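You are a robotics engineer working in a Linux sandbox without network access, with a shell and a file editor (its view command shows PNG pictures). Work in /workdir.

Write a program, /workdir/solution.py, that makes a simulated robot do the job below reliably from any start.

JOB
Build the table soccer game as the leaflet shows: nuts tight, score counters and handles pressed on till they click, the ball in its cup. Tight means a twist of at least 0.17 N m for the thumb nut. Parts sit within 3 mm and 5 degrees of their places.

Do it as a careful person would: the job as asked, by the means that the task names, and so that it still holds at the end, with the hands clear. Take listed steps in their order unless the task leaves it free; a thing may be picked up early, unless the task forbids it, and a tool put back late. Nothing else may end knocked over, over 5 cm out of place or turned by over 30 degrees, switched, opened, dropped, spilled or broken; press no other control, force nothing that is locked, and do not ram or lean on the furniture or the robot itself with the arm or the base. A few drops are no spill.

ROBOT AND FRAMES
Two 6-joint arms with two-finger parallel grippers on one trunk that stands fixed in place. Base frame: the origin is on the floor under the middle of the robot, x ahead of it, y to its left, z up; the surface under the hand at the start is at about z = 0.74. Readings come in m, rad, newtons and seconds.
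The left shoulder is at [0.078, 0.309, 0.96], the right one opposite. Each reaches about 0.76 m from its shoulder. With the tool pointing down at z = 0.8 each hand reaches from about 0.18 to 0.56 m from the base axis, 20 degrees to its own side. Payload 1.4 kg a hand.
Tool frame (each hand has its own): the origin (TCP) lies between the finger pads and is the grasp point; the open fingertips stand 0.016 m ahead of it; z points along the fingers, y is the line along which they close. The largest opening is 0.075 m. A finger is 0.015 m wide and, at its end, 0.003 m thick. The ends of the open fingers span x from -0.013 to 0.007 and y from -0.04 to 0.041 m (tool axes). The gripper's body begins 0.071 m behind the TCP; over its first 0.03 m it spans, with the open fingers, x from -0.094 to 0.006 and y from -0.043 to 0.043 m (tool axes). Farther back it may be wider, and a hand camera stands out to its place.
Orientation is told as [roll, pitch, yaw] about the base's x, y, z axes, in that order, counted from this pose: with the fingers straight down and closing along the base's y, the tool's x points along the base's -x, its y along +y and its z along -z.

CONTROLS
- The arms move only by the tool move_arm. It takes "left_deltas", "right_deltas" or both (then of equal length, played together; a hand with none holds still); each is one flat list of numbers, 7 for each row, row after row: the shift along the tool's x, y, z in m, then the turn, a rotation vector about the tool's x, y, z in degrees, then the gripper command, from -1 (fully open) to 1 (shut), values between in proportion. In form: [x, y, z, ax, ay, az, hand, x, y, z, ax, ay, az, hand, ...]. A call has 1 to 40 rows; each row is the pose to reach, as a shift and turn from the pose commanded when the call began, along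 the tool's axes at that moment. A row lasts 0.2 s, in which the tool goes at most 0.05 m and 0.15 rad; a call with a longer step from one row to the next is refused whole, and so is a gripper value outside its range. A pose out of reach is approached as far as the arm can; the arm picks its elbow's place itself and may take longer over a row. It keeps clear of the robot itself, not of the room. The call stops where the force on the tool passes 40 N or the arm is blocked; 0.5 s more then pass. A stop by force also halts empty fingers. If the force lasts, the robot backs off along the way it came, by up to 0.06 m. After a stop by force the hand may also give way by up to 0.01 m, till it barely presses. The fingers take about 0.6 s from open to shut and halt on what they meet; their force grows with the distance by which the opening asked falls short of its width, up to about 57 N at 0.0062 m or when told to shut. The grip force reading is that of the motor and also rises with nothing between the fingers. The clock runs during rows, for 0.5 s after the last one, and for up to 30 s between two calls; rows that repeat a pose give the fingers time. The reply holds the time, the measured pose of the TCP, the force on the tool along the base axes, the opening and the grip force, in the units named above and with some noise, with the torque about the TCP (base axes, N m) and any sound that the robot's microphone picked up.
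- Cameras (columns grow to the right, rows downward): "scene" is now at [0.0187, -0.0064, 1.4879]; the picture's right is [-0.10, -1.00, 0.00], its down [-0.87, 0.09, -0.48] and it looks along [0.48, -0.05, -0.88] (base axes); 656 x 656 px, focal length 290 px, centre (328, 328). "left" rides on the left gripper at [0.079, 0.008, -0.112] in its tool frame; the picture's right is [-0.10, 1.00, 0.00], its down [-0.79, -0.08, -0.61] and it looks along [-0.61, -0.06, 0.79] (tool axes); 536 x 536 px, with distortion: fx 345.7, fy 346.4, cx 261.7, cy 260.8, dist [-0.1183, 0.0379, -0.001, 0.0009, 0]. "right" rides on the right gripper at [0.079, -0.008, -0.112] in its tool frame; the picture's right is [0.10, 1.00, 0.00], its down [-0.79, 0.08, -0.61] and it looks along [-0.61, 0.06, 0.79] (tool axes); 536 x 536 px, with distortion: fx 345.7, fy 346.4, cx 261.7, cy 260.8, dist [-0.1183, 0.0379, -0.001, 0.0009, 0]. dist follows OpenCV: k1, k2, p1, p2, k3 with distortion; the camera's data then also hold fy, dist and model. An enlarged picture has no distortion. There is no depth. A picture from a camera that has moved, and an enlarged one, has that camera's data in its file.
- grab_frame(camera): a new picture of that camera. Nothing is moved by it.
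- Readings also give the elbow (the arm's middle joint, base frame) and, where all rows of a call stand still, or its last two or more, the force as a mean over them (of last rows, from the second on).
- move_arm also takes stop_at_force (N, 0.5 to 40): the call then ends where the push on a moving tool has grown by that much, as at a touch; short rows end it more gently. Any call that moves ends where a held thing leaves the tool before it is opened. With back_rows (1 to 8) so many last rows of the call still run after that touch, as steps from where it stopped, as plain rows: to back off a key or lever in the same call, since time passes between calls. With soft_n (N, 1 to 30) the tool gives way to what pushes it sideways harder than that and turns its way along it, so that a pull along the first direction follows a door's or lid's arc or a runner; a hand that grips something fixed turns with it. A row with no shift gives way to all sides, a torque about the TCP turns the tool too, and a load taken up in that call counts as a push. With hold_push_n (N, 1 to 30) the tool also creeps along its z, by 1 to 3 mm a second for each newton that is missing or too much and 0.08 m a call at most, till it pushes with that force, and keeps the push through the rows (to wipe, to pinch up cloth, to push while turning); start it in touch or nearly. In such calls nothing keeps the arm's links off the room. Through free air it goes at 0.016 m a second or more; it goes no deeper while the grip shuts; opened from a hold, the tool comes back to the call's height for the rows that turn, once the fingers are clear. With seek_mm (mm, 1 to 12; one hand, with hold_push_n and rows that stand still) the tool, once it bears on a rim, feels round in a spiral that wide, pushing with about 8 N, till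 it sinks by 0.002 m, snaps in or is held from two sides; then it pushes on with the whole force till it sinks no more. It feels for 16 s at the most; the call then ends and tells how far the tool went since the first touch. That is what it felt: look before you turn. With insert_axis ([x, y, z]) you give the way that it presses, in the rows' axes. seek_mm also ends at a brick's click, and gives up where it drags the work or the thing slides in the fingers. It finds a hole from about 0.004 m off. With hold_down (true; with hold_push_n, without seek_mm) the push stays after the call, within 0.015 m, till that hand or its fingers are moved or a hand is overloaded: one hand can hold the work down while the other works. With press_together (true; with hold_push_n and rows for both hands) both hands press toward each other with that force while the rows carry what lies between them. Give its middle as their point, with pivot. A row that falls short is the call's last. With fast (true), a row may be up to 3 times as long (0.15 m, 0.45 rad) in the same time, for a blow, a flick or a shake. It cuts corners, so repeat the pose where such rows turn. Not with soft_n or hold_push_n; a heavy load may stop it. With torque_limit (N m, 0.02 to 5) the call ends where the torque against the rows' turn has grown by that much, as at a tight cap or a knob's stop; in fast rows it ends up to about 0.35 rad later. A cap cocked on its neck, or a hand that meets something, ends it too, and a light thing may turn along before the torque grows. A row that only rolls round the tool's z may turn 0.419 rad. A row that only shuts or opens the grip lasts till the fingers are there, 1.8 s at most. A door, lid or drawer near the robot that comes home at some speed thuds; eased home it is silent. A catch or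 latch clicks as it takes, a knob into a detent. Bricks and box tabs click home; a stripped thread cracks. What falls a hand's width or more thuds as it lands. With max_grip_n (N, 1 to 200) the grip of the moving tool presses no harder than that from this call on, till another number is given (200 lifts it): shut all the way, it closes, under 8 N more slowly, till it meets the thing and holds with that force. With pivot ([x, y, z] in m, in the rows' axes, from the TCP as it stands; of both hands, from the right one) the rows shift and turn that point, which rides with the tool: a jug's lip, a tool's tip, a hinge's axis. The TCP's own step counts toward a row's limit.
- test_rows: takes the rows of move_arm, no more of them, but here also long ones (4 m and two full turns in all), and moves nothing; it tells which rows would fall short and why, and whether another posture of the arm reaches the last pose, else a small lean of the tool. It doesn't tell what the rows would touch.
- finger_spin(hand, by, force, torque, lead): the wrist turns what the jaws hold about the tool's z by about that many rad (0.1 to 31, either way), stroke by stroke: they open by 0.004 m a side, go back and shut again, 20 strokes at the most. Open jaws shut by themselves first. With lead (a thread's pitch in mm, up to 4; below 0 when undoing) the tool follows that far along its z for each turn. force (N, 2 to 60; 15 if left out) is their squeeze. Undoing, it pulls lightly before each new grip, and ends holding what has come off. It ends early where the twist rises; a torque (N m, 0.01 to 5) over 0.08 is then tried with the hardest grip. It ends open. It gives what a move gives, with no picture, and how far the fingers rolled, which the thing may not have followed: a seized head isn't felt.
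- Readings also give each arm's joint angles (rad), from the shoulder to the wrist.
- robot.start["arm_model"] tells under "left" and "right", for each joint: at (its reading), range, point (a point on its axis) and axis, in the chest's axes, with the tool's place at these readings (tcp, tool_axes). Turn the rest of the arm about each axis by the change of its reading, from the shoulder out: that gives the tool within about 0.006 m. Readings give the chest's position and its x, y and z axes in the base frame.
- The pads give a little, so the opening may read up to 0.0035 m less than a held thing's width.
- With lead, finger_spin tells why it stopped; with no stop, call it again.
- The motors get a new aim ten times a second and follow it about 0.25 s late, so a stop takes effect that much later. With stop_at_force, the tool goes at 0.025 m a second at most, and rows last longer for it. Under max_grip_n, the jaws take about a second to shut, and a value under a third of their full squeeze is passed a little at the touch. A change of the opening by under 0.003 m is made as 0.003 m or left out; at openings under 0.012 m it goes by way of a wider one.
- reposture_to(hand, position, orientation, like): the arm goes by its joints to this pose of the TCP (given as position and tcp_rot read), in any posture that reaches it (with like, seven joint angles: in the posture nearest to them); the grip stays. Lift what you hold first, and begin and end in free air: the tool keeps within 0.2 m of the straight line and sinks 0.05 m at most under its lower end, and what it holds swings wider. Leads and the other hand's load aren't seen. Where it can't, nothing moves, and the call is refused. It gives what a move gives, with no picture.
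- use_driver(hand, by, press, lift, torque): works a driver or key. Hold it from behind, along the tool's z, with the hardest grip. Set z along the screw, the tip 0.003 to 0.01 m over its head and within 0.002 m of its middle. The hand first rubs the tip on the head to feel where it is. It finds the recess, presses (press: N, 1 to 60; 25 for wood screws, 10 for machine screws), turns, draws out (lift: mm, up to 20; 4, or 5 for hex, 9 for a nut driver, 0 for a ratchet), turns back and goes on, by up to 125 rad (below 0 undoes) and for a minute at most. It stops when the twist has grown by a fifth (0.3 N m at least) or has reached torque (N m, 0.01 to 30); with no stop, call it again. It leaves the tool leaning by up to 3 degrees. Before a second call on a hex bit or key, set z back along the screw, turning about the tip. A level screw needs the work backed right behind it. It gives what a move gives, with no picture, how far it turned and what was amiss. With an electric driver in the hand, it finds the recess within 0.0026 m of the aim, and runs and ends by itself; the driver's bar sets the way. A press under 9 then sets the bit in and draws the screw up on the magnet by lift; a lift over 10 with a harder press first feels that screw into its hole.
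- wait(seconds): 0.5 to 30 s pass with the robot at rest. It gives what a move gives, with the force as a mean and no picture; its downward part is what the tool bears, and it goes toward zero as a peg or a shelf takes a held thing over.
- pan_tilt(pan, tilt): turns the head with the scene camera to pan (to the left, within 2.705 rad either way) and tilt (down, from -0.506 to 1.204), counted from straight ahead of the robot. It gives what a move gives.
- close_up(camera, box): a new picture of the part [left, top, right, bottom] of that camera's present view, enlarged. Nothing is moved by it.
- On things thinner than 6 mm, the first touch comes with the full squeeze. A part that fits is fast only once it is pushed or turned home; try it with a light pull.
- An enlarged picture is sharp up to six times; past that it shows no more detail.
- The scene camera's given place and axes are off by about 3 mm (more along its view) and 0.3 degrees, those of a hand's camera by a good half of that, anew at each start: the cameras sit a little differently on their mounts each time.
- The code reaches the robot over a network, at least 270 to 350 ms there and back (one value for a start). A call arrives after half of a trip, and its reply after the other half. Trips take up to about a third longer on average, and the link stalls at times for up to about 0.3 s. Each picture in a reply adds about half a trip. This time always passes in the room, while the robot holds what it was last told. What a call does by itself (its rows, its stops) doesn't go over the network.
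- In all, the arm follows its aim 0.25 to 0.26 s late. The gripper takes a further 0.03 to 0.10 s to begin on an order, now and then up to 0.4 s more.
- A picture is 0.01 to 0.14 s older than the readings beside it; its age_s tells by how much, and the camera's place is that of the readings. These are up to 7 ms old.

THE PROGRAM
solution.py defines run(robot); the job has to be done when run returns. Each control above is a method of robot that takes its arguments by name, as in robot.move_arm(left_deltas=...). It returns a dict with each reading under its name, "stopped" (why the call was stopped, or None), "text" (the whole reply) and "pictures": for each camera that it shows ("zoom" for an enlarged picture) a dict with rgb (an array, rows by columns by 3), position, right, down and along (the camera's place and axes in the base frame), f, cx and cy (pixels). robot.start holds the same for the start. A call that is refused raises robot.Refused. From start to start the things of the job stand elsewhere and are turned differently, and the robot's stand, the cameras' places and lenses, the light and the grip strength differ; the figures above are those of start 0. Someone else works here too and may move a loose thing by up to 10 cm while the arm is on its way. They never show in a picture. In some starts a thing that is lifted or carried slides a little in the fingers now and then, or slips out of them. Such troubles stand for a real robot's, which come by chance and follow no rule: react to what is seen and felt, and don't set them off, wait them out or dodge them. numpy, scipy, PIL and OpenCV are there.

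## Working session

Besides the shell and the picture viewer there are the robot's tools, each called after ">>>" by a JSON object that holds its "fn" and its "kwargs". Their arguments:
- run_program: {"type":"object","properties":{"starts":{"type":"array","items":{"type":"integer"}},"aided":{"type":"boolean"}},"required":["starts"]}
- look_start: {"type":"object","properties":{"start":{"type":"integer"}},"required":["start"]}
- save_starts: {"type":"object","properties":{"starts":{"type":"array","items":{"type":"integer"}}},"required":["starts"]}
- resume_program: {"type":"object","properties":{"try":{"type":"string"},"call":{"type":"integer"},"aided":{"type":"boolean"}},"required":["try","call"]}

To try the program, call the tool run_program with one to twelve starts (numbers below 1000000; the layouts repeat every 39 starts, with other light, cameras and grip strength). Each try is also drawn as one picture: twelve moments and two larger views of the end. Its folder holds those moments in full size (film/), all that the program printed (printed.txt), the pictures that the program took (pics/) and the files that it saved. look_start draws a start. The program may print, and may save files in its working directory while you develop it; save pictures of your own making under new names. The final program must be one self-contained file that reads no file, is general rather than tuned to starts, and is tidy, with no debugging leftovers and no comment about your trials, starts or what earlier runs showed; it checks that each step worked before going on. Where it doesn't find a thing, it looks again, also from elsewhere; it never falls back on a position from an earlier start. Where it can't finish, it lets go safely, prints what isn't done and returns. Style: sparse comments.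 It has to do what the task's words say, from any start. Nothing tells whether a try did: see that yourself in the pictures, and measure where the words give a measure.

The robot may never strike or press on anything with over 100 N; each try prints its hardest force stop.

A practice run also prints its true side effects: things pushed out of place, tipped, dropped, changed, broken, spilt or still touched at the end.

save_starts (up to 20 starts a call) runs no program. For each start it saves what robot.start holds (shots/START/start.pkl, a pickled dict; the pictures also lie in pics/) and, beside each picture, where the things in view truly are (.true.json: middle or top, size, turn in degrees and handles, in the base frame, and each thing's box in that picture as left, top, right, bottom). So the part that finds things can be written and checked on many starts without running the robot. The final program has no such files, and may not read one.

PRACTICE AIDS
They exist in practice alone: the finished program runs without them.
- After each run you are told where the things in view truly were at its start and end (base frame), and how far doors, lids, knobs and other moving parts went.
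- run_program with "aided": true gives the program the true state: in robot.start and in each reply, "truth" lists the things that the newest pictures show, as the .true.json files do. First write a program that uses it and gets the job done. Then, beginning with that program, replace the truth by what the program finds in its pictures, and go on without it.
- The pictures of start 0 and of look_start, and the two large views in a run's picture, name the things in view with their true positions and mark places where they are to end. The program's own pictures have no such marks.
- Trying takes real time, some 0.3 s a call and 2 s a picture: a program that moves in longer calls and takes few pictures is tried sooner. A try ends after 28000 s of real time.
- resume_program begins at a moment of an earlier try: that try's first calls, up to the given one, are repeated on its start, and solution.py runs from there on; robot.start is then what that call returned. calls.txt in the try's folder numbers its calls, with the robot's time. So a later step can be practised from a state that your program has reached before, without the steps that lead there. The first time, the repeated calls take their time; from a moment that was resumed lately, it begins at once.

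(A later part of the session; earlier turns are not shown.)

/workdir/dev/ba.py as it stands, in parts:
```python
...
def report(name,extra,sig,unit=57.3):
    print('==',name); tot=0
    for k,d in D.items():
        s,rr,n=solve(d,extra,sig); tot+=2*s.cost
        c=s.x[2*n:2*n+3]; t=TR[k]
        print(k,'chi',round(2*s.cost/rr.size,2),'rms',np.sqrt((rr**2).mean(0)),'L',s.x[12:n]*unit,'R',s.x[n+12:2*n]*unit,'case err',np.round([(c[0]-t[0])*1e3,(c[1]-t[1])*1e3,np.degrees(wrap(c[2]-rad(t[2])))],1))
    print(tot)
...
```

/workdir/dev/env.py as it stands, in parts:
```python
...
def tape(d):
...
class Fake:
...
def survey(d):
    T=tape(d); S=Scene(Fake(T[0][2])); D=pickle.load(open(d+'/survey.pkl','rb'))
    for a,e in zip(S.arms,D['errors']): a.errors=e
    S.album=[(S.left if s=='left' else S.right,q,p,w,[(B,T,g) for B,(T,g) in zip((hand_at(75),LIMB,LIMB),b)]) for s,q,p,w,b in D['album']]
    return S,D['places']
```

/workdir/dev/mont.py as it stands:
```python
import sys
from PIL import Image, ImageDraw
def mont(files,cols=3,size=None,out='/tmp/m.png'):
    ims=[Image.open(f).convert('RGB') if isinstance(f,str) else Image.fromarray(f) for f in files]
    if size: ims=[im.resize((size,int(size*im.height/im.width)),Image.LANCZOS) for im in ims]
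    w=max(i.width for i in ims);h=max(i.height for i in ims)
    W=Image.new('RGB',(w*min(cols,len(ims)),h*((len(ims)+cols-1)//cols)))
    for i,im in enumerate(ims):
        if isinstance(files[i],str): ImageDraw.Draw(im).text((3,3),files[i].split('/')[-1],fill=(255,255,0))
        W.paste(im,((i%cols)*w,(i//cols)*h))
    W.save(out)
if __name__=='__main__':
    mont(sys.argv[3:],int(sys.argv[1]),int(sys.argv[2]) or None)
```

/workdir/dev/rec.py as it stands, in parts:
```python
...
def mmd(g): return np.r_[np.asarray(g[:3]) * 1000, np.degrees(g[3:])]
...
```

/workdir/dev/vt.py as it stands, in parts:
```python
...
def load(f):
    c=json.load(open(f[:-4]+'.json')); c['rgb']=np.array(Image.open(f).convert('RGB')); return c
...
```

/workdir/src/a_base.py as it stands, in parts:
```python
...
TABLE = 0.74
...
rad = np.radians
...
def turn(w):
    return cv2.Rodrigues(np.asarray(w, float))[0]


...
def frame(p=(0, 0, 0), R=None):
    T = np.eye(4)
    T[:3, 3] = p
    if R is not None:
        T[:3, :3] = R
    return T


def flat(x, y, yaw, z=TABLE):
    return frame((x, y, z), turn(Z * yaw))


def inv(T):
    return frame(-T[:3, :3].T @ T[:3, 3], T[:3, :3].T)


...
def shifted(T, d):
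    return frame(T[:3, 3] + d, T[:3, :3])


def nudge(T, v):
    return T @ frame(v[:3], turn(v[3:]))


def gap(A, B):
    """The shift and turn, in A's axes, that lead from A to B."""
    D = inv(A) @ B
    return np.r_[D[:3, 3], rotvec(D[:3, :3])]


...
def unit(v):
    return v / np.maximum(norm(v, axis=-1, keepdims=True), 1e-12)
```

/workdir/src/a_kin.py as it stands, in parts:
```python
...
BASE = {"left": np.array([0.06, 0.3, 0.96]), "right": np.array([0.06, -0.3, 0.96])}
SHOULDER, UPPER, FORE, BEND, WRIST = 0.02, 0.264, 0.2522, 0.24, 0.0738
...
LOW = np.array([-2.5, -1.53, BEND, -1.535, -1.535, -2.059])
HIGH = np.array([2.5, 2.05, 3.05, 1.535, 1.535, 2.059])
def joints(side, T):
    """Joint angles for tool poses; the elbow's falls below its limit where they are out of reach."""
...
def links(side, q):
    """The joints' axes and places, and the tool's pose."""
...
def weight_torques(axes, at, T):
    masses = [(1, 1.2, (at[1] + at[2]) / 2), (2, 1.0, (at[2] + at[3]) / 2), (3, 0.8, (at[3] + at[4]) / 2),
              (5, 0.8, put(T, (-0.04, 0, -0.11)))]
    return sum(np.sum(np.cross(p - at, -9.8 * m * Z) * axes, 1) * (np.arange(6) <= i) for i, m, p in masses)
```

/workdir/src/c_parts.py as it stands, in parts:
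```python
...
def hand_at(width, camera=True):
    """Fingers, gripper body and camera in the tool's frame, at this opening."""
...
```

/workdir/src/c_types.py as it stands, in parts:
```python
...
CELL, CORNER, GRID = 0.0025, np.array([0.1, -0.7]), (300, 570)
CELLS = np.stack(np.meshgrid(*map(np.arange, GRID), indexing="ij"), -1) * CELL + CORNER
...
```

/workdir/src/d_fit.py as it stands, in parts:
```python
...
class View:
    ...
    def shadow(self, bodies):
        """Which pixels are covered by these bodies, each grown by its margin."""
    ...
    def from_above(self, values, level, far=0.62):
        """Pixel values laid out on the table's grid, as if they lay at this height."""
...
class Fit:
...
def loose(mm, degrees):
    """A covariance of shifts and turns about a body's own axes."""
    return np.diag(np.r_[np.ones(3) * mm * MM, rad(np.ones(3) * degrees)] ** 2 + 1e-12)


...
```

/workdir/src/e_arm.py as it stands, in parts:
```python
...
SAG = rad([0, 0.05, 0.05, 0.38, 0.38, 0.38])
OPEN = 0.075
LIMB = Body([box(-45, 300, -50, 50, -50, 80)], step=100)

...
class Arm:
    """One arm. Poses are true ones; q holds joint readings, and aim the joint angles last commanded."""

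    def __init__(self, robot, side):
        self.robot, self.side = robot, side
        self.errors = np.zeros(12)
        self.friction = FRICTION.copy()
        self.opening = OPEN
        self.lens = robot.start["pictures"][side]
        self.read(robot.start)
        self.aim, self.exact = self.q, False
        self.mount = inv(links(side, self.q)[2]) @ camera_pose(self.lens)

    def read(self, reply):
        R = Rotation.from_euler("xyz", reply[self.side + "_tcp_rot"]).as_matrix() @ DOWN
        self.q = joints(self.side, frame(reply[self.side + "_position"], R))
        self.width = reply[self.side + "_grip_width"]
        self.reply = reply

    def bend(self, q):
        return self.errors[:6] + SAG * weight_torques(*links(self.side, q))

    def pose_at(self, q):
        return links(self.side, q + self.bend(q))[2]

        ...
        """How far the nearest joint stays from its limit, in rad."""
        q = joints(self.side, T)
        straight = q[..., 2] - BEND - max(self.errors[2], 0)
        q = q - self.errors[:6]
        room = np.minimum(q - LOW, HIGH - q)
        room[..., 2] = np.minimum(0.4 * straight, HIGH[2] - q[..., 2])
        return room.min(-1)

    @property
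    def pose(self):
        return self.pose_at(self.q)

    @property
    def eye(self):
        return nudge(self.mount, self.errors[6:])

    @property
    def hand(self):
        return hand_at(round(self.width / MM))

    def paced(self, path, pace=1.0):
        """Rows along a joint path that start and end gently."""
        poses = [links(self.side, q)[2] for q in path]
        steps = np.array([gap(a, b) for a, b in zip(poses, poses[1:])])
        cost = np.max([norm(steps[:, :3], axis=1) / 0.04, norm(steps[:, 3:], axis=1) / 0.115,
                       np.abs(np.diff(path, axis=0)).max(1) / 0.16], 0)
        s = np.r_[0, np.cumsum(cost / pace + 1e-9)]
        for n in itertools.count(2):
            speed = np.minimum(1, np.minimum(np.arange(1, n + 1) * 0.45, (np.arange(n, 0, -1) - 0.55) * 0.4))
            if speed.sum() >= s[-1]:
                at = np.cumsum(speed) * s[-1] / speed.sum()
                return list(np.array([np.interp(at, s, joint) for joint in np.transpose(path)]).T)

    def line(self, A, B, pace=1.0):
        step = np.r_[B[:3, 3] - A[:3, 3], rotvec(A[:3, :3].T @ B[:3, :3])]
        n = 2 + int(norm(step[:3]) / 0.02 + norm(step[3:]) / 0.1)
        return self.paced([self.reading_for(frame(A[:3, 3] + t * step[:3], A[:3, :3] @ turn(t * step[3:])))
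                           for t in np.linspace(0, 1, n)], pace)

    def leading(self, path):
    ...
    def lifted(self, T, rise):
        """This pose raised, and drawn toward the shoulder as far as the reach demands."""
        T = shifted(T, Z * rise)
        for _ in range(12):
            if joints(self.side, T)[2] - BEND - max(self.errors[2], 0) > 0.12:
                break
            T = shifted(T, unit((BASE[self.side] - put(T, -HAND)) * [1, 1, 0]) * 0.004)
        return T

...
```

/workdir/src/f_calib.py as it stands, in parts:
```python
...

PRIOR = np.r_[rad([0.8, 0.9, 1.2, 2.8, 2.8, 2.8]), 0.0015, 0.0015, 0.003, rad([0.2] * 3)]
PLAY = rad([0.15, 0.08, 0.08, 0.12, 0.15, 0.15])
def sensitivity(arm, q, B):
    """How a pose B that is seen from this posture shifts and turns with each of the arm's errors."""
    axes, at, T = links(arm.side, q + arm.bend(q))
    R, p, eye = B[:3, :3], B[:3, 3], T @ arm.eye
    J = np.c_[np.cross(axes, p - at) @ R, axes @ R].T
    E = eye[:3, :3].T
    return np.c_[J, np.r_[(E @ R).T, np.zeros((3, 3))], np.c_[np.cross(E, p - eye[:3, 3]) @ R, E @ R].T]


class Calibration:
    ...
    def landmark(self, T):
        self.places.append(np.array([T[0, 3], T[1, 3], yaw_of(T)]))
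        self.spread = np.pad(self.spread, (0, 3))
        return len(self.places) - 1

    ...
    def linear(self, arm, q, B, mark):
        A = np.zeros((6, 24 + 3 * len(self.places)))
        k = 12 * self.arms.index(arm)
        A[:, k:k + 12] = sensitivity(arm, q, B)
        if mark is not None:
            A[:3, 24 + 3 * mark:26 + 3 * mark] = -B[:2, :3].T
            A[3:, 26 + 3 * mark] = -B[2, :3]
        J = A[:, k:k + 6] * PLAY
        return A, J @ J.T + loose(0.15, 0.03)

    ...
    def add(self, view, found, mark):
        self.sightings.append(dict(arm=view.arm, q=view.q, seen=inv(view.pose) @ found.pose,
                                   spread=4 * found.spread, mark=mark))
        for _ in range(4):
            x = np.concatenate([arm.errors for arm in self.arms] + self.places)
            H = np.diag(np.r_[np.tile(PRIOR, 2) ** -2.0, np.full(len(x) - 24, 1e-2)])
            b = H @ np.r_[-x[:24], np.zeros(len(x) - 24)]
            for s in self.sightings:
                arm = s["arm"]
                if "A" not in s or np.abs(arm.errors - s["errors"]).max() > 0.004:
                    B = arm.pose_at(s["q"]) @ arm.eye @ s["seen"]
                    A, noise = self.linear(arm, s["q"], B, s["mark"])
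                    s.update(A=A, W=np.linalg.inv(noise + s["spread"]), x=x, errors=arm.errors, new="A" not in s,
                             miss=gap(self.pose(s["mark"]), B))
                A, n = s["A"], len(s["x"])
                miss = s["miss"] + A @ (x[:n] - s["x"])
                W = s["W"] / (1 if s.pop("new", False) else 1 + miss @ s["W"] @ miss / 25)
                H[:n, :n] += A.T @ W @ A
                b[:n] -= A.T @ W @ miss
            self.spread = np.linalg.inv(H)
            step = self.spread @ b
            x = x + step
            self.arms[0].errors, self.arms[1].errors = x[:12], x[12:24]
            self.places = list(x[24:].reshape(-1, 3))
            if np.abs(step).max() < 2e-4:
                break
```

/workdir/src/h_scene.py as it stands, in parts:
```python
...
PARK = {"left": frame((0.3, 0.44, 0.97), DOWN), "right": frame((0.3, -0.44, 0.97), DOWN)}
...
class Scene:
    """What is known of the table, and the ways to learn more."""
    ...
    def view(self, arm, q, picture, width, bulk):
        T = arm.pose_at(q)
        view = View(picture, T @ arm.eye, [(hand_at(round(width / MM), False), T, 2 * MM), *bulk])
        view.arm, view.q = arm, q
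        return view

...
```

```bash
cd /workdir/dev && cat > t.py <<'E'
from ba import *
import sys
k=sys.argv[1]
if k=='a':
    report('base tilt',lambda e,q,tq,side:(0,np.r_[0,0,0,e[0],e[1],0]),rad([1,1]))
    report('base z',lambda e,q,tq,side:(0,np.r_[0,0,e[0],0,0,0]),[.005],1000)
else:
    report('scale',lambda e,q,tq,side:(e*(q-[0,.5,1.5,1,0,0]),None),[.01]*6,100)
E
(OMP_NUM_THREADS=1 python3 t.py a > /tmp/a.txt & OMP_NUM_THREADS=1 python3 t.py b > /tmp/b.txt; wait); cat /tmp/a.txt /tmp/b.txt
```

```text
== base tilt
0 chi 1.03 rms [1.33 1.15 0.82 0.18 0.29 0.17] L [ 0.57 -1.56] R [-0.05 -0.85] case err [-4.4 -5.4 -0.6]
10 chi 0.72 rms [0.98 0.82 0.81 0.12 0.33 0.19] L [ 0.4 -1.3] R [ 0.05 -0.65] case err [17.7 16.   2. ]
13 chi 0.66 rms [0.78 0.98 0.86 0.13 0.23 0.12] L [ 0.33 -1.32] R [-0.1  -0.68] case err [-4.7  0.9 -0.1]
15 chi 0.87 rms [1.15 0.97 0.84 0.18 0.22 0.18] L [ 0.52 -1.31] R [ 0.13 -1.09] case err [3.8 1.1 0.2]
16 chi 0.72 rms [0.89 0.74 0.78 0.14 0.26 0.14] L [ 0.35 -0.87] R [-0.06 -1.04] case err [ 5.  -3.4 -0. ]
26 chi 1.67 rms [1.79 1.62 1.54 0.22 0.24 0.21] L [ 0.31 -0.8 ] R [-0.35 -0.37] case err [ -8.7 -20.6  -3.2]
3 chi 0.71 rms [0.91 1.   0.94 0.17 0.21 0.16] L [ 0.29 -0.5 ] R [-0.27 -0.46] case err [  6.4 -12.1  -1.8]
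6 chi 0.57 rms [0.94 0.76 0.6  0.12 0.18 0.17] L [ 0.21 -0.55] R [ 0.11 -0.69] case err [15.1 -1.5 -0.2]
855.1752628616017
== base z
0 chi 3.23 rms [1.85 2.65 3.44 0.47 0.45 0.2 ] L [0.39] R [-7.56] case err [-5.1 -3.8 -0.5]
10 chi 2.0 rms [1.57 1.88 2.3  0.4  0.47 0.23] L [7.02] R [-5.17] case err [17.8 16.7  2. ]
13 chi 1.82 rms [1.3  1.79 2.1  0.43 0.4  0.18] L [-0.91] R [-6.1] case err [-5.4  2.2  0.1]
15 chi 2.82 rms [1.3  1.97 2.91 0.35 0.34 0.19] L [-4.67] R [-5.52] case err [3.4 3.6 0.4]
16 chi 1.5 rms [1.17 1.45 1.73 0.26 0.4  0.19] L [-1.47] R [-3.28] case err [ 5.1 -3.2 -0. ]
26 chi 2.09 rms [1.65 2.11 2.01 0.34 0.26 0.21] L [2.3] R [-8.48] case err [ -8.4 -21.1  -3.3]
3 chi 1.1 rms [1.12 1.35 1.59 0.18 0.26 0.17] L [-0.19] R [-5.08] case err [  5.5 -12.9  -1.8]
6 chi 0.87 rms [1.05 1.21 1.47 0.17 0.23 0.17] L [-1.87] R [-3.21] case err [14.6 -0.7 -0.2]
1906.2997102701665
== scale
0 chi 2.85 rms [1.64 2.38 3.   0.44 0.4  0.22] L [-0.09  1.34 -0.43  0.96  0.54 -0.09] R [-0.24 -0.31  0.54  0.74  0.56 -0.08] case err [-3.9  0.7 -0.1]
10 chi 1.79 rms [1.25 1.52 2.16 0.28 0.43 0.21] L [-0.02  0.72  0.17  0.04  1.55 -0.17] R [-0.36 -0.57  0.09  0.54  0.55 -0.02] case err [18.7 19.4  2.2]
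13 chi 1.73 rms [1.17 1.67 2.08 0.44 0.37 0.18] L [-0.21  0.84  0.37  0.79  0.24 -0.03] R [-0.34 -0.48  0.22  0.62  0.48 -0.15] case err [-3.9  3.6  0.2]
15 chi 2.66 rms [1.13 1.9  2.76 0.32 0.36 0.19] L [-0.75 -0.86 -0.29  0.03 -0.84 -0.2 ] R [-0.14 -0.35  0.48  1.02  1.11  0.05] case err [4.9 3.3 0.4]
16 chi 1.35 rms [1.08 1.07 1.66 0.23 0.4  0.15] L [-0.4  -0.38 -0.39  0.31 -0.12 -0.18] R [-0.4   0.06  0.63  0.62  0.97 -0.26] case err [ 5.8 -1.3  0.2]
26 chi 1.83 rms [2.07 1.43 1.53 0.29 0.33 0.2 ] L [-0.17 -0.51 -1.53 -1.06  0.13 -0.01] R [-0.35 -1.29 -0.56  0.23  0.16 -0.05] case err [ -7.6 -17.2  -2.9]
3 chi 1.01 rms [0.76 1.01 1.46 0.16 0.28 0.14] L [-0.73 -0.19 -0.5  -0.06  0.01 -0.13] R [-0.53 -0.7   0.13  0.29 -0.04 -0.12] case err [  6.8 -10.4  -1.6]
6 chi 0.73 rms [0.91 0.91 1.38 0.13 0.21 0.14] L [-0.23 -0.94 -0.94 -0.09  0.22 -0.18] R [-0.21 -0.12  0.44  0.58  0.69  0.  ] case err [15.8  0.8 -0.1]
1723.102345682843
```

```bash
cd /workdir/dev && python3 - <<'E'
from env import *
for d in ('013_start0','013_start3'):
    T=tape('/workdir/runs/'+d)
    for n,k,r in T[::13]:
        if 'chest axes' in r: print(r['chest position'],r['chest axes'])
print(T[0][2]['arm_model']['left'] if isinstance(T[0][2]['arm_model'],dict) else '')
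E
cat > ba2.py <<'E'
from env import *
from scipy.optimize import least_squares
D=pickle.load(open('sights.pkl','rb'))
TR={'0':(.509,-.195,0),'3':(.517,-.105,-1),'6':(.509,-.245,0),'10':(.504,-.216,0),'13':(.524,-.162,-1),'15':(.51,-.156,182),'16':(.531,-.077,3),'26':(.46,-.186,170)}
# linearised: columns for many candidate error sources
def cols(side,q,e,mount,seen):
    axes,at,T0=links(side,q); tq=weight_torques(axes,at,T0)
    axes,at,T=links(side,q+e[:6]+SAG*tq); eye=T@nudge(mount,e[6:]); B=eye@seen; R,p=B[:3,:3],B[:3,3]
    rot=lambda a,c: np.r_[np.cross(a,p-c)@R,a@R]; sh=lambda a: np.r_[a@R,0,0,0]
    C={}
    for j in range(6):
        C[f'o{j}']=rot(axes[j],at[j]); C[f'sag{j}']=C[f'o{j}']*tq[j]; C[f'sc{j}']=C[f'o{j}']*(q[j]-[0,.5,1.5,1,0,0][j])
        C[f'sin{j}']=C[f'o{j}']*np.sin(q[j]); C[f'cos{j}']=C[f'o{j}']*np.cos(q[j])
        C[f'sg{j}']=C[f'o{j}']*np.tanh(tq[j]/.05)
    for i in range(3):
        C[f'm{i}']=sh(eye[:3,i]); C[f'mr{i}']=rot(eye[:3,i],eye[:3,3]); C[f'b{i}']=sh(np.eye(3)[i]); C[f'br{i}']=rot(np.eye(3)[i],at[0])
    out=np.cross(axes[1],Z); C['out']=sh(out); C['side']=sh(axes[1]); C['roll1']=rot(out,at[1])
    u,f=unit(at[2]-at[1]),unit(at[3]-at[2]); C['upper']=sh(u); C['fore']=sh(f); C['wr']=sh(unit(at[4]-at[3]))
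    C['tw2']=rot(u,at[2]); C['tw3']=rot(f,at[3]); C['sk2']=rot(np.cross(u,axes[1]),at[2]); C['sk3']=rot(np.cross(f,axes[1]),at[3])
    C['tw4']=rot(np.cross(axes[3],axes[4]),at[4]); C['tw5']=rot(np.cross(axes[4],axes[5]),at[4]); C['of4']=sh(axes[4]); C['of5']=sh(np.cross(axes[4],axes[5]))
    C['f']=sh(eye[:3,2]*((p-eye[:3,3])@eye[:3,2]))
    return B,C
SIG={'o0':.8,'o1':.9,'o2':1.2,'o3':2.8,'o4':2.8,'o5':2.8,'mr':.2,'br':1,'sag':.2,'sc':.6,'sin':1,'cos':1,'sg':.3,'roll1':.5,'tw':.5,'sk':.5}
def sig(n):
    for k in (n,n.rstrip('0123456789')):
        if k in SIG: return rad(SIG[k])
    return {'m0':.0015,'m1':.0015,'m2':.003,'f':.005}.get(n,.003)
base=[f'o{j}' for j in range(6)]+[f'm{i}' for i in range(3)]+[f'mr{i}' for i in range(3)]
for d in D.values():
    d['lin']=[]
    for side,q,seen,spread,m in d['rows']:
        k=0 if side=='left' else 1; B,C=cols(side,q,d['errors'][k],d['mount'][k],seen)
        J=np.array([C[f'o{j}'] for j in range(6)]).T*PLAY
        M=np.zeros((6,6)); M[:3,3*m:3*m+2]=-B[:2,:3].T; M[3:,3*m+2]=-B[2,:3]
        d['lin'].append((k,C,M,gap(flat(*d['places'][m]),B),np.linalg.inv(np.linalg.cholesky(J@J.T+4*spread+loose(.15,.03)))))
def solve(d,names,shared=(),S=None):
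    n=len(names); N=2*n+len(shared)+6; A=[];b=[];raw=[]
    for k,C,M,g,W in d['lin']:
        a=np.zeros((6,N)); a[:,k*n:(k+1)*n]=np.array([C[x] for x in names]).T; a[:,-6:]=M
        for i,x in enumerate(shared): a[:,2*n+i]=C[x]
        A.append(W@a); b.append(-W@g); raw.append((a,g))
    s=np.array([(S or {}).get(x,sig(x)) for x in names*2+list(shared)]+[10]*6); x0=np.zeros(N)
    for k in (0,1): x0[k*n:k*n+12]=d['errors'][k]
    A=np.r_[np.concatenate(A),np.diag(1/s)]; b=np.r_[np.concatenate(b),-x0/s]
    x=np.linalg.lstsq(A,b,rcond=None)[0]
    ev=np.sum((A@x-b)**2)+np.linalg.slogdet((A*s).T@(A*s))[1]
    return x+x0,ev,np.array([mmd(g+a@x) for a,g in raw])
if __name__=='__main__':
    cur=list(base); allc=list(next(iter(D.values()))['lin'][0][1])
    tot=lambda names: sum(solve(d,names)[1] for d in D.values())
    t=tot(cur); print(t)
    for it in range(9):
        r=sorted((tot(cur+[c]),c) for c in allc if c not in cur); print([(round(a),c) for a,c in r[:6]]); cur.append(r[0][1])
    np.set_printoptions(linewidth=220)
    for key,d in D.items():
        x,ev,rr=solve(d,cur); n=len(cur); u=np.array([57.3 if sig(c)>.0051 or c[:2] in('sa',) else 1000 for c in cur[12:]])
        print(key,np.sqrt((rr**2).mean(0)),x[12:n]*u,x[n+12:2*n]*u)
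E
OMP_NUM_THREADS=1 python3 ba2.py
```

```text
[0.0, -0.0, 0.96] [[1.0, -0.0004, 0.0], [0.0004, 1.0, 0.0], [0.0, 0.0, 1.0]]
[0.0, -0.0, 0.96] [[1.0, 0.0, 0.0], [0.0, 1.0, 0.0], [0.0, 0.0, 1.0]]
[0.0, -0.0, 0.96] [[1.0, 0.0, 0.0], [0.0, 1.0, 0.0], [0.0, 0.0, 1.0]]
[0.0001, -0.0002, 0.9598] [[1.0, -0.0004, 0.0], [0.0004, 1.0, 0.0], [0.0, 0.0, 1.0]]
[0.0001, -0.0002, 0.9598] [[1.0, 0.0, 0.0], [0.0, 1.0, 0.0], [0.0, 0.0, 1.0]]
[0.0001, -0.0002, 0.9598] [[1.0, 0.0, 0.0], [0.0, 1.0, 0.0], [0.0, 0.0, 1.0]]
[0.0001, -0.0002, 0.9598] [[1.0, 0.0, 0.0], [0.0, 1.0, 0.0], [0.0, 0.0, 1.0]]
{'at': [0.46705, 0.14765, 0.0, 1.61286, 1.38056, 1.56329, 0.46408], 'range': [[-2.58309, 3.01942], [-1.53589, 2.05949], [0.0, 0.0], [0.03491, 3.05433], [-1.53589, 1.53589], [0.03491, 3.10669], [-2.05949, 2.05949]], 'point': [[0.06, 0.3, -0.0409], [0.0778, 0.291, 0.0], [0.0778, 0.291, 0.0], [0.1125, 0.2735, 0.2611], [0.3375, 0.1601, 0.2739], [0.3728, 0.1423, 0.1999], [0.3374, 0.1598, 0.1646]], 'axis': [[0.0, 0.0, -1.0], [0.4503, 0.8929, 0.0], [0.0, 0.0, 0.0], [0.4503, 0.8929, 0.0], [0.4503, 0.8929, 0.0], [0.8929, -0.4503, 0.0006], [0.0029, 0.0069, 1.0]], 'slides': [False, False, False, False, False, False, False], 'tcp': [0.293, 0.159, 0.0337], 'tool_axes': [[-1.0, 0.003, 0.0028], [0.003, 1.0, -0.007], [-0.0029, -0.0069, -1.0]]}
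3766.8531361834416
[(2865, 'br1'), (3277, 'br0'), (3370, 'of4'), (3672, 'cos1'), (3677, 'sag2'), (3680, 'fore')]
[(2664, 'of4'), (2735, 'br0'), (2783, 'b2'), (2784, 'b1'), (2810, 'fore'), (2822, 'wr')]
[(2603, 'b2'), (2621, 'out'), (2623, 'b1'), (2626, 'fore'), (2633, 'wr'), (2647, 'br2')]
[(2565, 'b1'), (2579, 'out'), (2586, 'br2'), (2592, 'b0'), (2594, 'fore'), (2595, 'br0')]
[(2544, 'out'), (2546, 'br0'), (2551, 'br2'), (2554, 'b0'), (2562, 'fore'), (2564, 'sag4')]
[(2533, 'br2'), (2535, 'b0'), (2538, 'br0'), (2544, 'sag4'), (2544, 'sag0'), (2544, 'sg0')]
[(2528, 'br0'), (2532, 'b0'), (2533, 'sag4'), (2533, 'sag0'), (2533, 'sg0'), (2533, 'sag5')]
[(2527, 'b0'), (2528, 'sag3'), (2528, 'sag0'), (2528, 'sg0'), (2528, 'sag5'), (2528, 'sg5')]
[(2527, 'sag3'), (2527, 'sag0'), (2527, 'sg0'), (2527, 'sag5'), (2527, 'sg5'), (2527, 'sag4')]
0 [0.88 0.61 0.64 0.11 0.2  0.16] [-1.67 -3.77 -3.45  3.84  2.01  0.43  0.43 -0.05 -0.24] [-0.89 -1.34 -4.54 -3.84  1.47 -0.45 -0.16  0.05  0.01]
10 [0.8  0.81 0.6  0.09 0.28 0.19] [-1.29 -4.62  0.78  0.31  3.82  1.35  0.19  1.71 -0.1 ] [-0.62 -0.55 -3.76 -0.31  1.74  0.65  0.1  -1.71 -0.02]
13 [0.67 0.82 0.65 0.12 0.2  0.13] [-1.29 -3.91 -1.47 -0.31  2.69 -0.08  0.16 -0.02 -0.12] [-0.7  -1.44 -4.62  0.31  1.4  -0.06 -0.06  0.02 -0.02]
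15 [0.92 0.91 0.76 0.15 0.18 0.18] [-1.31 -3.11 -0.82 -0.13  1.63  0.83  0.44  1.22 -0.25] [-1.09 -0.61 -4.09  0.13  1.7   0.47  0.12 -1.22 -0.04]
16 [0.75 0.66 0.59 0.11 0.22 0.14] [-0.86 -4.25 -0.06  1.69  2.48  0.12  0.17 -0.43 -0.11] [-1.07  0.17 -2.84 -1.69  1.44 -0.69 -0.14  0.43  0.04]
26 [1.27 0.78 1.24 0.17 0.19 0.16] [-0.83 -1.87  2.29  4.03 -0.94 -0.68  0.25 -1.86 -0.13] [-0.52 -0.18 -5.57 -4.03  2.25 -1.54 -0.48  1.86  0.03]
3 [0.83 0.83 0.83 0.12 0.17 0.16] [-0.5  -2.83 -0.17  1.26 -0.16 -0.21  0.17 -0.84 -0.11] [-0.54 -1.37 -2.78 -1.26  0.56 -0.77 -0.31  0.84  0.04]
6 [0.8  0.8  0.47 0.1  0.15 0.17] [-0.6  -1.55 -0.29  2.38  0.88 -0.24  0.17 -0.36 -0.12] [-0.68 -0.27 -2.61 -2.38  1.68 -0.15 -0.04  0.36  0.03]
```

```bash
cd /workdir && python3 - <<'E'
p='/workdir/src/e_arm.py'; s=open(p).read()
s=s.replace('''OPEN = 0.075
''','''USUAL = np.r_[np.zeros(13), rad(-0.85), -0.002, -0.002]
OPEN = 0.075
''',1)
s=s.replace("self.errors = np.zeros(12)","self.errors = USUAL")
s=s.replace('''    """One arm. Poses are true ones; q holds joint readings, and aim the joint angles last commanded."""
''','''    """One arm. Poses are true ones; q holds joint readings, and aim the joint angles last commanded.

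    errors: six joint offsets, the camera's shift and turn, the base's tilt and height, the wrist's offset.
    """
''')
a=s.index('    def pose_at(self'); b=s.index('    @property\n    def pose(')
s=s[:a]+'''    @property
    def footing(self):
        return frame(BASE[self.side] + Z * self.errors[14], turn([*self.errors[12:14], 0])) @ frame(-BASE[self.side])

    def pose_at(self, q):
        axes, _, T = links(self.side, q + self.bend(q))
        return self.footing @ shifted(T, axes[4] * self.errors[15])

    def reading_for(self, T):
        T = inv(self.footing) @ T
        axes = links(self.side, joints(self.side, T))[0]
        q = joints(self.side, shifted(T, -axes[4] * self.errors[15]))
        return q - self.bend(q - self.errors[:6])

    def slack(self, T):
        """How far the nearest joint stays from its limit, in rad."""
        q = joints(self.side, inv(self.footing) @ T)
        straight = q[..., 2] - BEND - max(self.errors[2], 0)
        q = q - self.errors[:6]
        room = np.minimum(q - LOW, HIGH - q)
        room[..., 2] = np.minimum(0.4 * (straight - 0.1), HIGH[2] - q[..., 2])
        return room.min(-1)

'''+s[b:]
s=s.replace("nudge(self.mount, self.errors[6:])","nudge(self.mount, self.errors[6:12])")
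s=s.replace("if joints(self.side, T)[2] - BEND - max(self.errors[2], 0) > 0.12:","if self.reading_for(T)[2] - BEND > 0.15:")
open(p,'w').write(s)
p='/workdir/src/f_calib.py'; s=open(p).read()
s=s.replace("rad([0.2] * 3)]","rad([0.2, 0.2, 0.2, 0.35, 0.45]), 0.003, 0.002]\nERRORS = len(PRIOR)")
s=s.replace("""    return np.c_[J, np.r_[(E @ R).T, np.zeros((3, 3))], np.c_[np.cross(E, p - eye[:3, 3]) @ R, E @ R].T]""","""    return np.r_[turns(axes, at), shifts(E), turns(E, eye[:3, 3]), turns(np.array([X, Y]), at[0]), shifts([Z, axes[4]])].T""")
s=s.replace("""    R, p, eye = B[:3, :3], B[:3, 3], T @ arm.eye
    J = np.c_[np.cross(axes, p - at) @ R, axes @ R].T
    E = eye[:3, :3].T
""","""    R, eye = B[:3, :3], T @ arm.eye
    E = eye[:3, :3].T

    def turns(about, centres):
        return np.c_[np.cross(about, B[:3, 3] - centres) @ R, about @ R]

    def shifts(along):
        return np.c_[along @ R, np.zeros((len(along), 3))]

""")
s=s.replace("A = np.zeros((6, 24 + 3 * len(self.places)))","A = np.zeros((6, len(self.spread)))")
s=s.replace("k = 12 * self.arms","k = ERRORS * self.arms").replace("A[:, k:k + 12]","A[:, k:k + ERRORS]")
s=s.replace("""            A[:3, 24 + 3 * mark:26 + 3 * mark] = -B[:2, :3].T
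            A[3:, 26 + 3 * mark] = -B[2, :3]""","""            m = 2 * ERRORS + 3 * mark
            A[:3, m:m + 2], A[3:, m + 2] = -B[:2, :3].T, -B[2, :3]""")
s=s.replace("np.full(len(x) - 24, 1e-2)","np.full(3 * len(self.places), 1e-2)").replace("np.r_[-x[:24], np.zeros(len(x) - 24)]","np.r_[np.tile(USUAL, 2) - x[:2 * ERRORS], np.zeros(3 * len(self.places))]")
s=s.replace("""            self.arms[0].errors, self.arms[1].errors = x[:12], x[12:24]
            self.places = list(x[24:].reshape(-1, 3))""","""            self.arms[0].errors, self.arms[1].errors, places = np.split(x, [ERRORS, 2 * ERRORS])
            self.places = list(places.reshape(-1, 3))""")
open(p,'w').write(s)
E
cd dev; cat > recal.py <<'E'
from env import *
def resurvey(d):
    T=tape(d); S=Scene(Fake(T[0][2])); D=pickle.load(open(d+'/survey.pkl','rb'))
    S.album=[(S.left if s=='left' else S.right,q,p,w,[(B,T,g) for B,(T,g) in zip((hand_at(75),LIMB,LIMB),b)]) for s,q,p,w,b in D['album']]
    return S,D
if __name__=='__main__':
  G=pickle.load(open('sights.pkl','rb'))
  for k,g in G.items():
    d=f'/workdir/runs/013_start{k}'; S,D=resurvey(d); cal=S.calibration
    for p in g['places']: cal.landmark(flat(*p))
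    for side,q,seen,spread,m in g['rows']:
        arm=S.left if side=='left' else S.right
        class V: pass
        v=V(); v.arm,v.q,v.pose=arm,q,np.eye(4); cal.add(v,Fit(seen,spread=spread),m)
    rr=np.array([mmd(gap(cal.pose(m),(a:=S.left if side=='left' else S.right).pose_at(q)@a.eye@seen)) for side,q,seen,spread,m in g['rows']])
    print(k,np.sqrt((rr**2).mean(0)),*[np.r_[mmd(a.errors[6:12]),np.degrees(a.errors[12:14]),a.errors[14:]*1e3] for a in S.arms], mmd(gap(PARK['left'],S.left.pose_at(S.left.reading_for(PARK['left']))))[:3])
    D['errors']=[a.errors for a in S.arms]; D['places']=cal.places; pickle.dump(D,open(d+'/survey.pkl','wb'))
E
OMP_NUM_THREADS=1 python3 recal.py
```

```text
0 [1.01 0.85 0.75 0.12 0.24 0.17] [-0.3   0.9  -1.6  -0.02 -0.06 -0.05  0.35 -1.52 -4.84 -4.48] [ 0.1   0.02 -1.98 -0.16  0.08  0.06 -0.05 -0.94 -6.21 -1.7 ] [ 0.02 -0.01 -0.01]
10 [0.91 0.87 0.74 0.11 0.32 0.19] [ 0.36  1.22 -0.72  0.11  0.02  0.02  0.3  -1.27  0.31 -2.13] [ 1.01 -0.06 -0.    0.05  0.11  0.04  0.07 -0.72 -4.64 -0.86] [ 0.02 -0.01 -0.01]
13 [0.71 0.86 0.68 0.11 0.22 0.13] [-1.78  0.27 -0.31  0.12  0.01  0.11  0.2  -1.27 -2.7  -2.76] [ 1.49 -1.93 -1.73 -0.03  0.01 -0.06 -0.07 -0.79 -5.44 -1.21] [ 0.02 -0.01 -0.01]
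15 [1.03 0.94 0.78 0.16 0.2  0.18] [-0.19  2.25  0.24  0.28  0.01  0.01  0.43 -1.29 -1.28 -2.43] [-2.41 -0.13 -1.01  0.05 -0.07  0.08  0.08 -1.1  -5.11 -0.76] [ 0.02 -0.01 -0.01]
16 [0.76 0.68 0.64 0.1  0.23 0.14] [-1.14  1.76 -0.47  0.09 -0.13 -0.04  0.15 -0.84 -1.68 -4.05] [-0.7   0.29 -1.81 -0.1   0.03  0.05 -0.07 -1.07 -3.67 -0.32] [ 0.02 -0.01 -0.01]
26 [1.75 1.12 1.5  0.18 0.21 0.19] [-0.03  2.61 -3.28  0.04  0.1   0.06  0.13 -0.72 -0.37 -4.68] [-0.09 -0.85 -3.8   0.01  0.08  0.04 -0.35 -0.61 -7.76 -0.64] [ 0.02 -0.01 -0.01]
3 [0.75 0.79 0.85 0.12 0.18 0.16] [-0.11  1.13 -2.71  0.27 -0.02  0.    0.14 -0.51 -0.91 -3.51] [ 2.02 -0.24 -1.32  0.21 -0.02 -0.11 -0.2  -0.69 -3.58 -1.57] [ 0.02 -0.01 -0.01]
6 [0.83 0.75 0.52 0.11 0.16 0.17] [-1.09  1.22 -2.04  0.18 -0.11 -0.05  0.1  -0.59 -1.44 -2.6 ] [-0.12  2.08  2.31 -0.09  0.02  0.02  0.04 -0.77 -3.4  -0.65] [ 0.02 -0.01 -0.01]
```

```bash
cd /workdir/dev && cat > mosaic.py <<'E'
from env import *
def mosaic(S,f=lambda v:v.image,level=0.008):
    best=np.zeros(GRID); out=np.zeros(GRID+(3,))
    for shot in S.album:
        v=S.view(*shot); ok=v.from_above(~v.shadow(v.screens),level)>.99; e=v.pose[:3,3]
        d2=np.sum((CELLS-e[:2])**2,2); h=e[2]-TABLE; w=ok*h/(d2+h*h)**1.5*h/np.sqrt(d2+h*h)
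        im=f(v); im=np.stack([v.from_above(im[...,c],level) for c in range(3)],-1)
        out[w>best]=im[w>best]; best=np.maximum(best,w)
    return out
def up(m,k=1.4): return cv2.resize(np.ascontiguousarray(np.uint8(np.clip(m,0,255))[::-1,::-1]),None,fx=k,fy=k)
def classes(v):
    c=v.image; o=np.full(c.shape,90.)
    for t,col in ((dark,(0,0,0)),(white,(255,255,255)),(brown,(200,0,200)),(orange,(255,200,0)),(red,(255,0,0)),(blue,(0,80,255)),(green,(0,200,0))):
        a=t(c)[...,None]; o=o*(1-a)+a*col
    return o
if __name__=='__main__':
    ims=[]
    for k in sys.argv[1:]:
        S,P=survey(f'/workdir/runs/013_start{k}'); ims+=[up(mosaic(S)),up(mosaic(S,classes))]
    mont(ims,2)
E
OMP_NUM_THREADS=1 python3 mosaic.py 0 10 16
```

```text
(no output)
```

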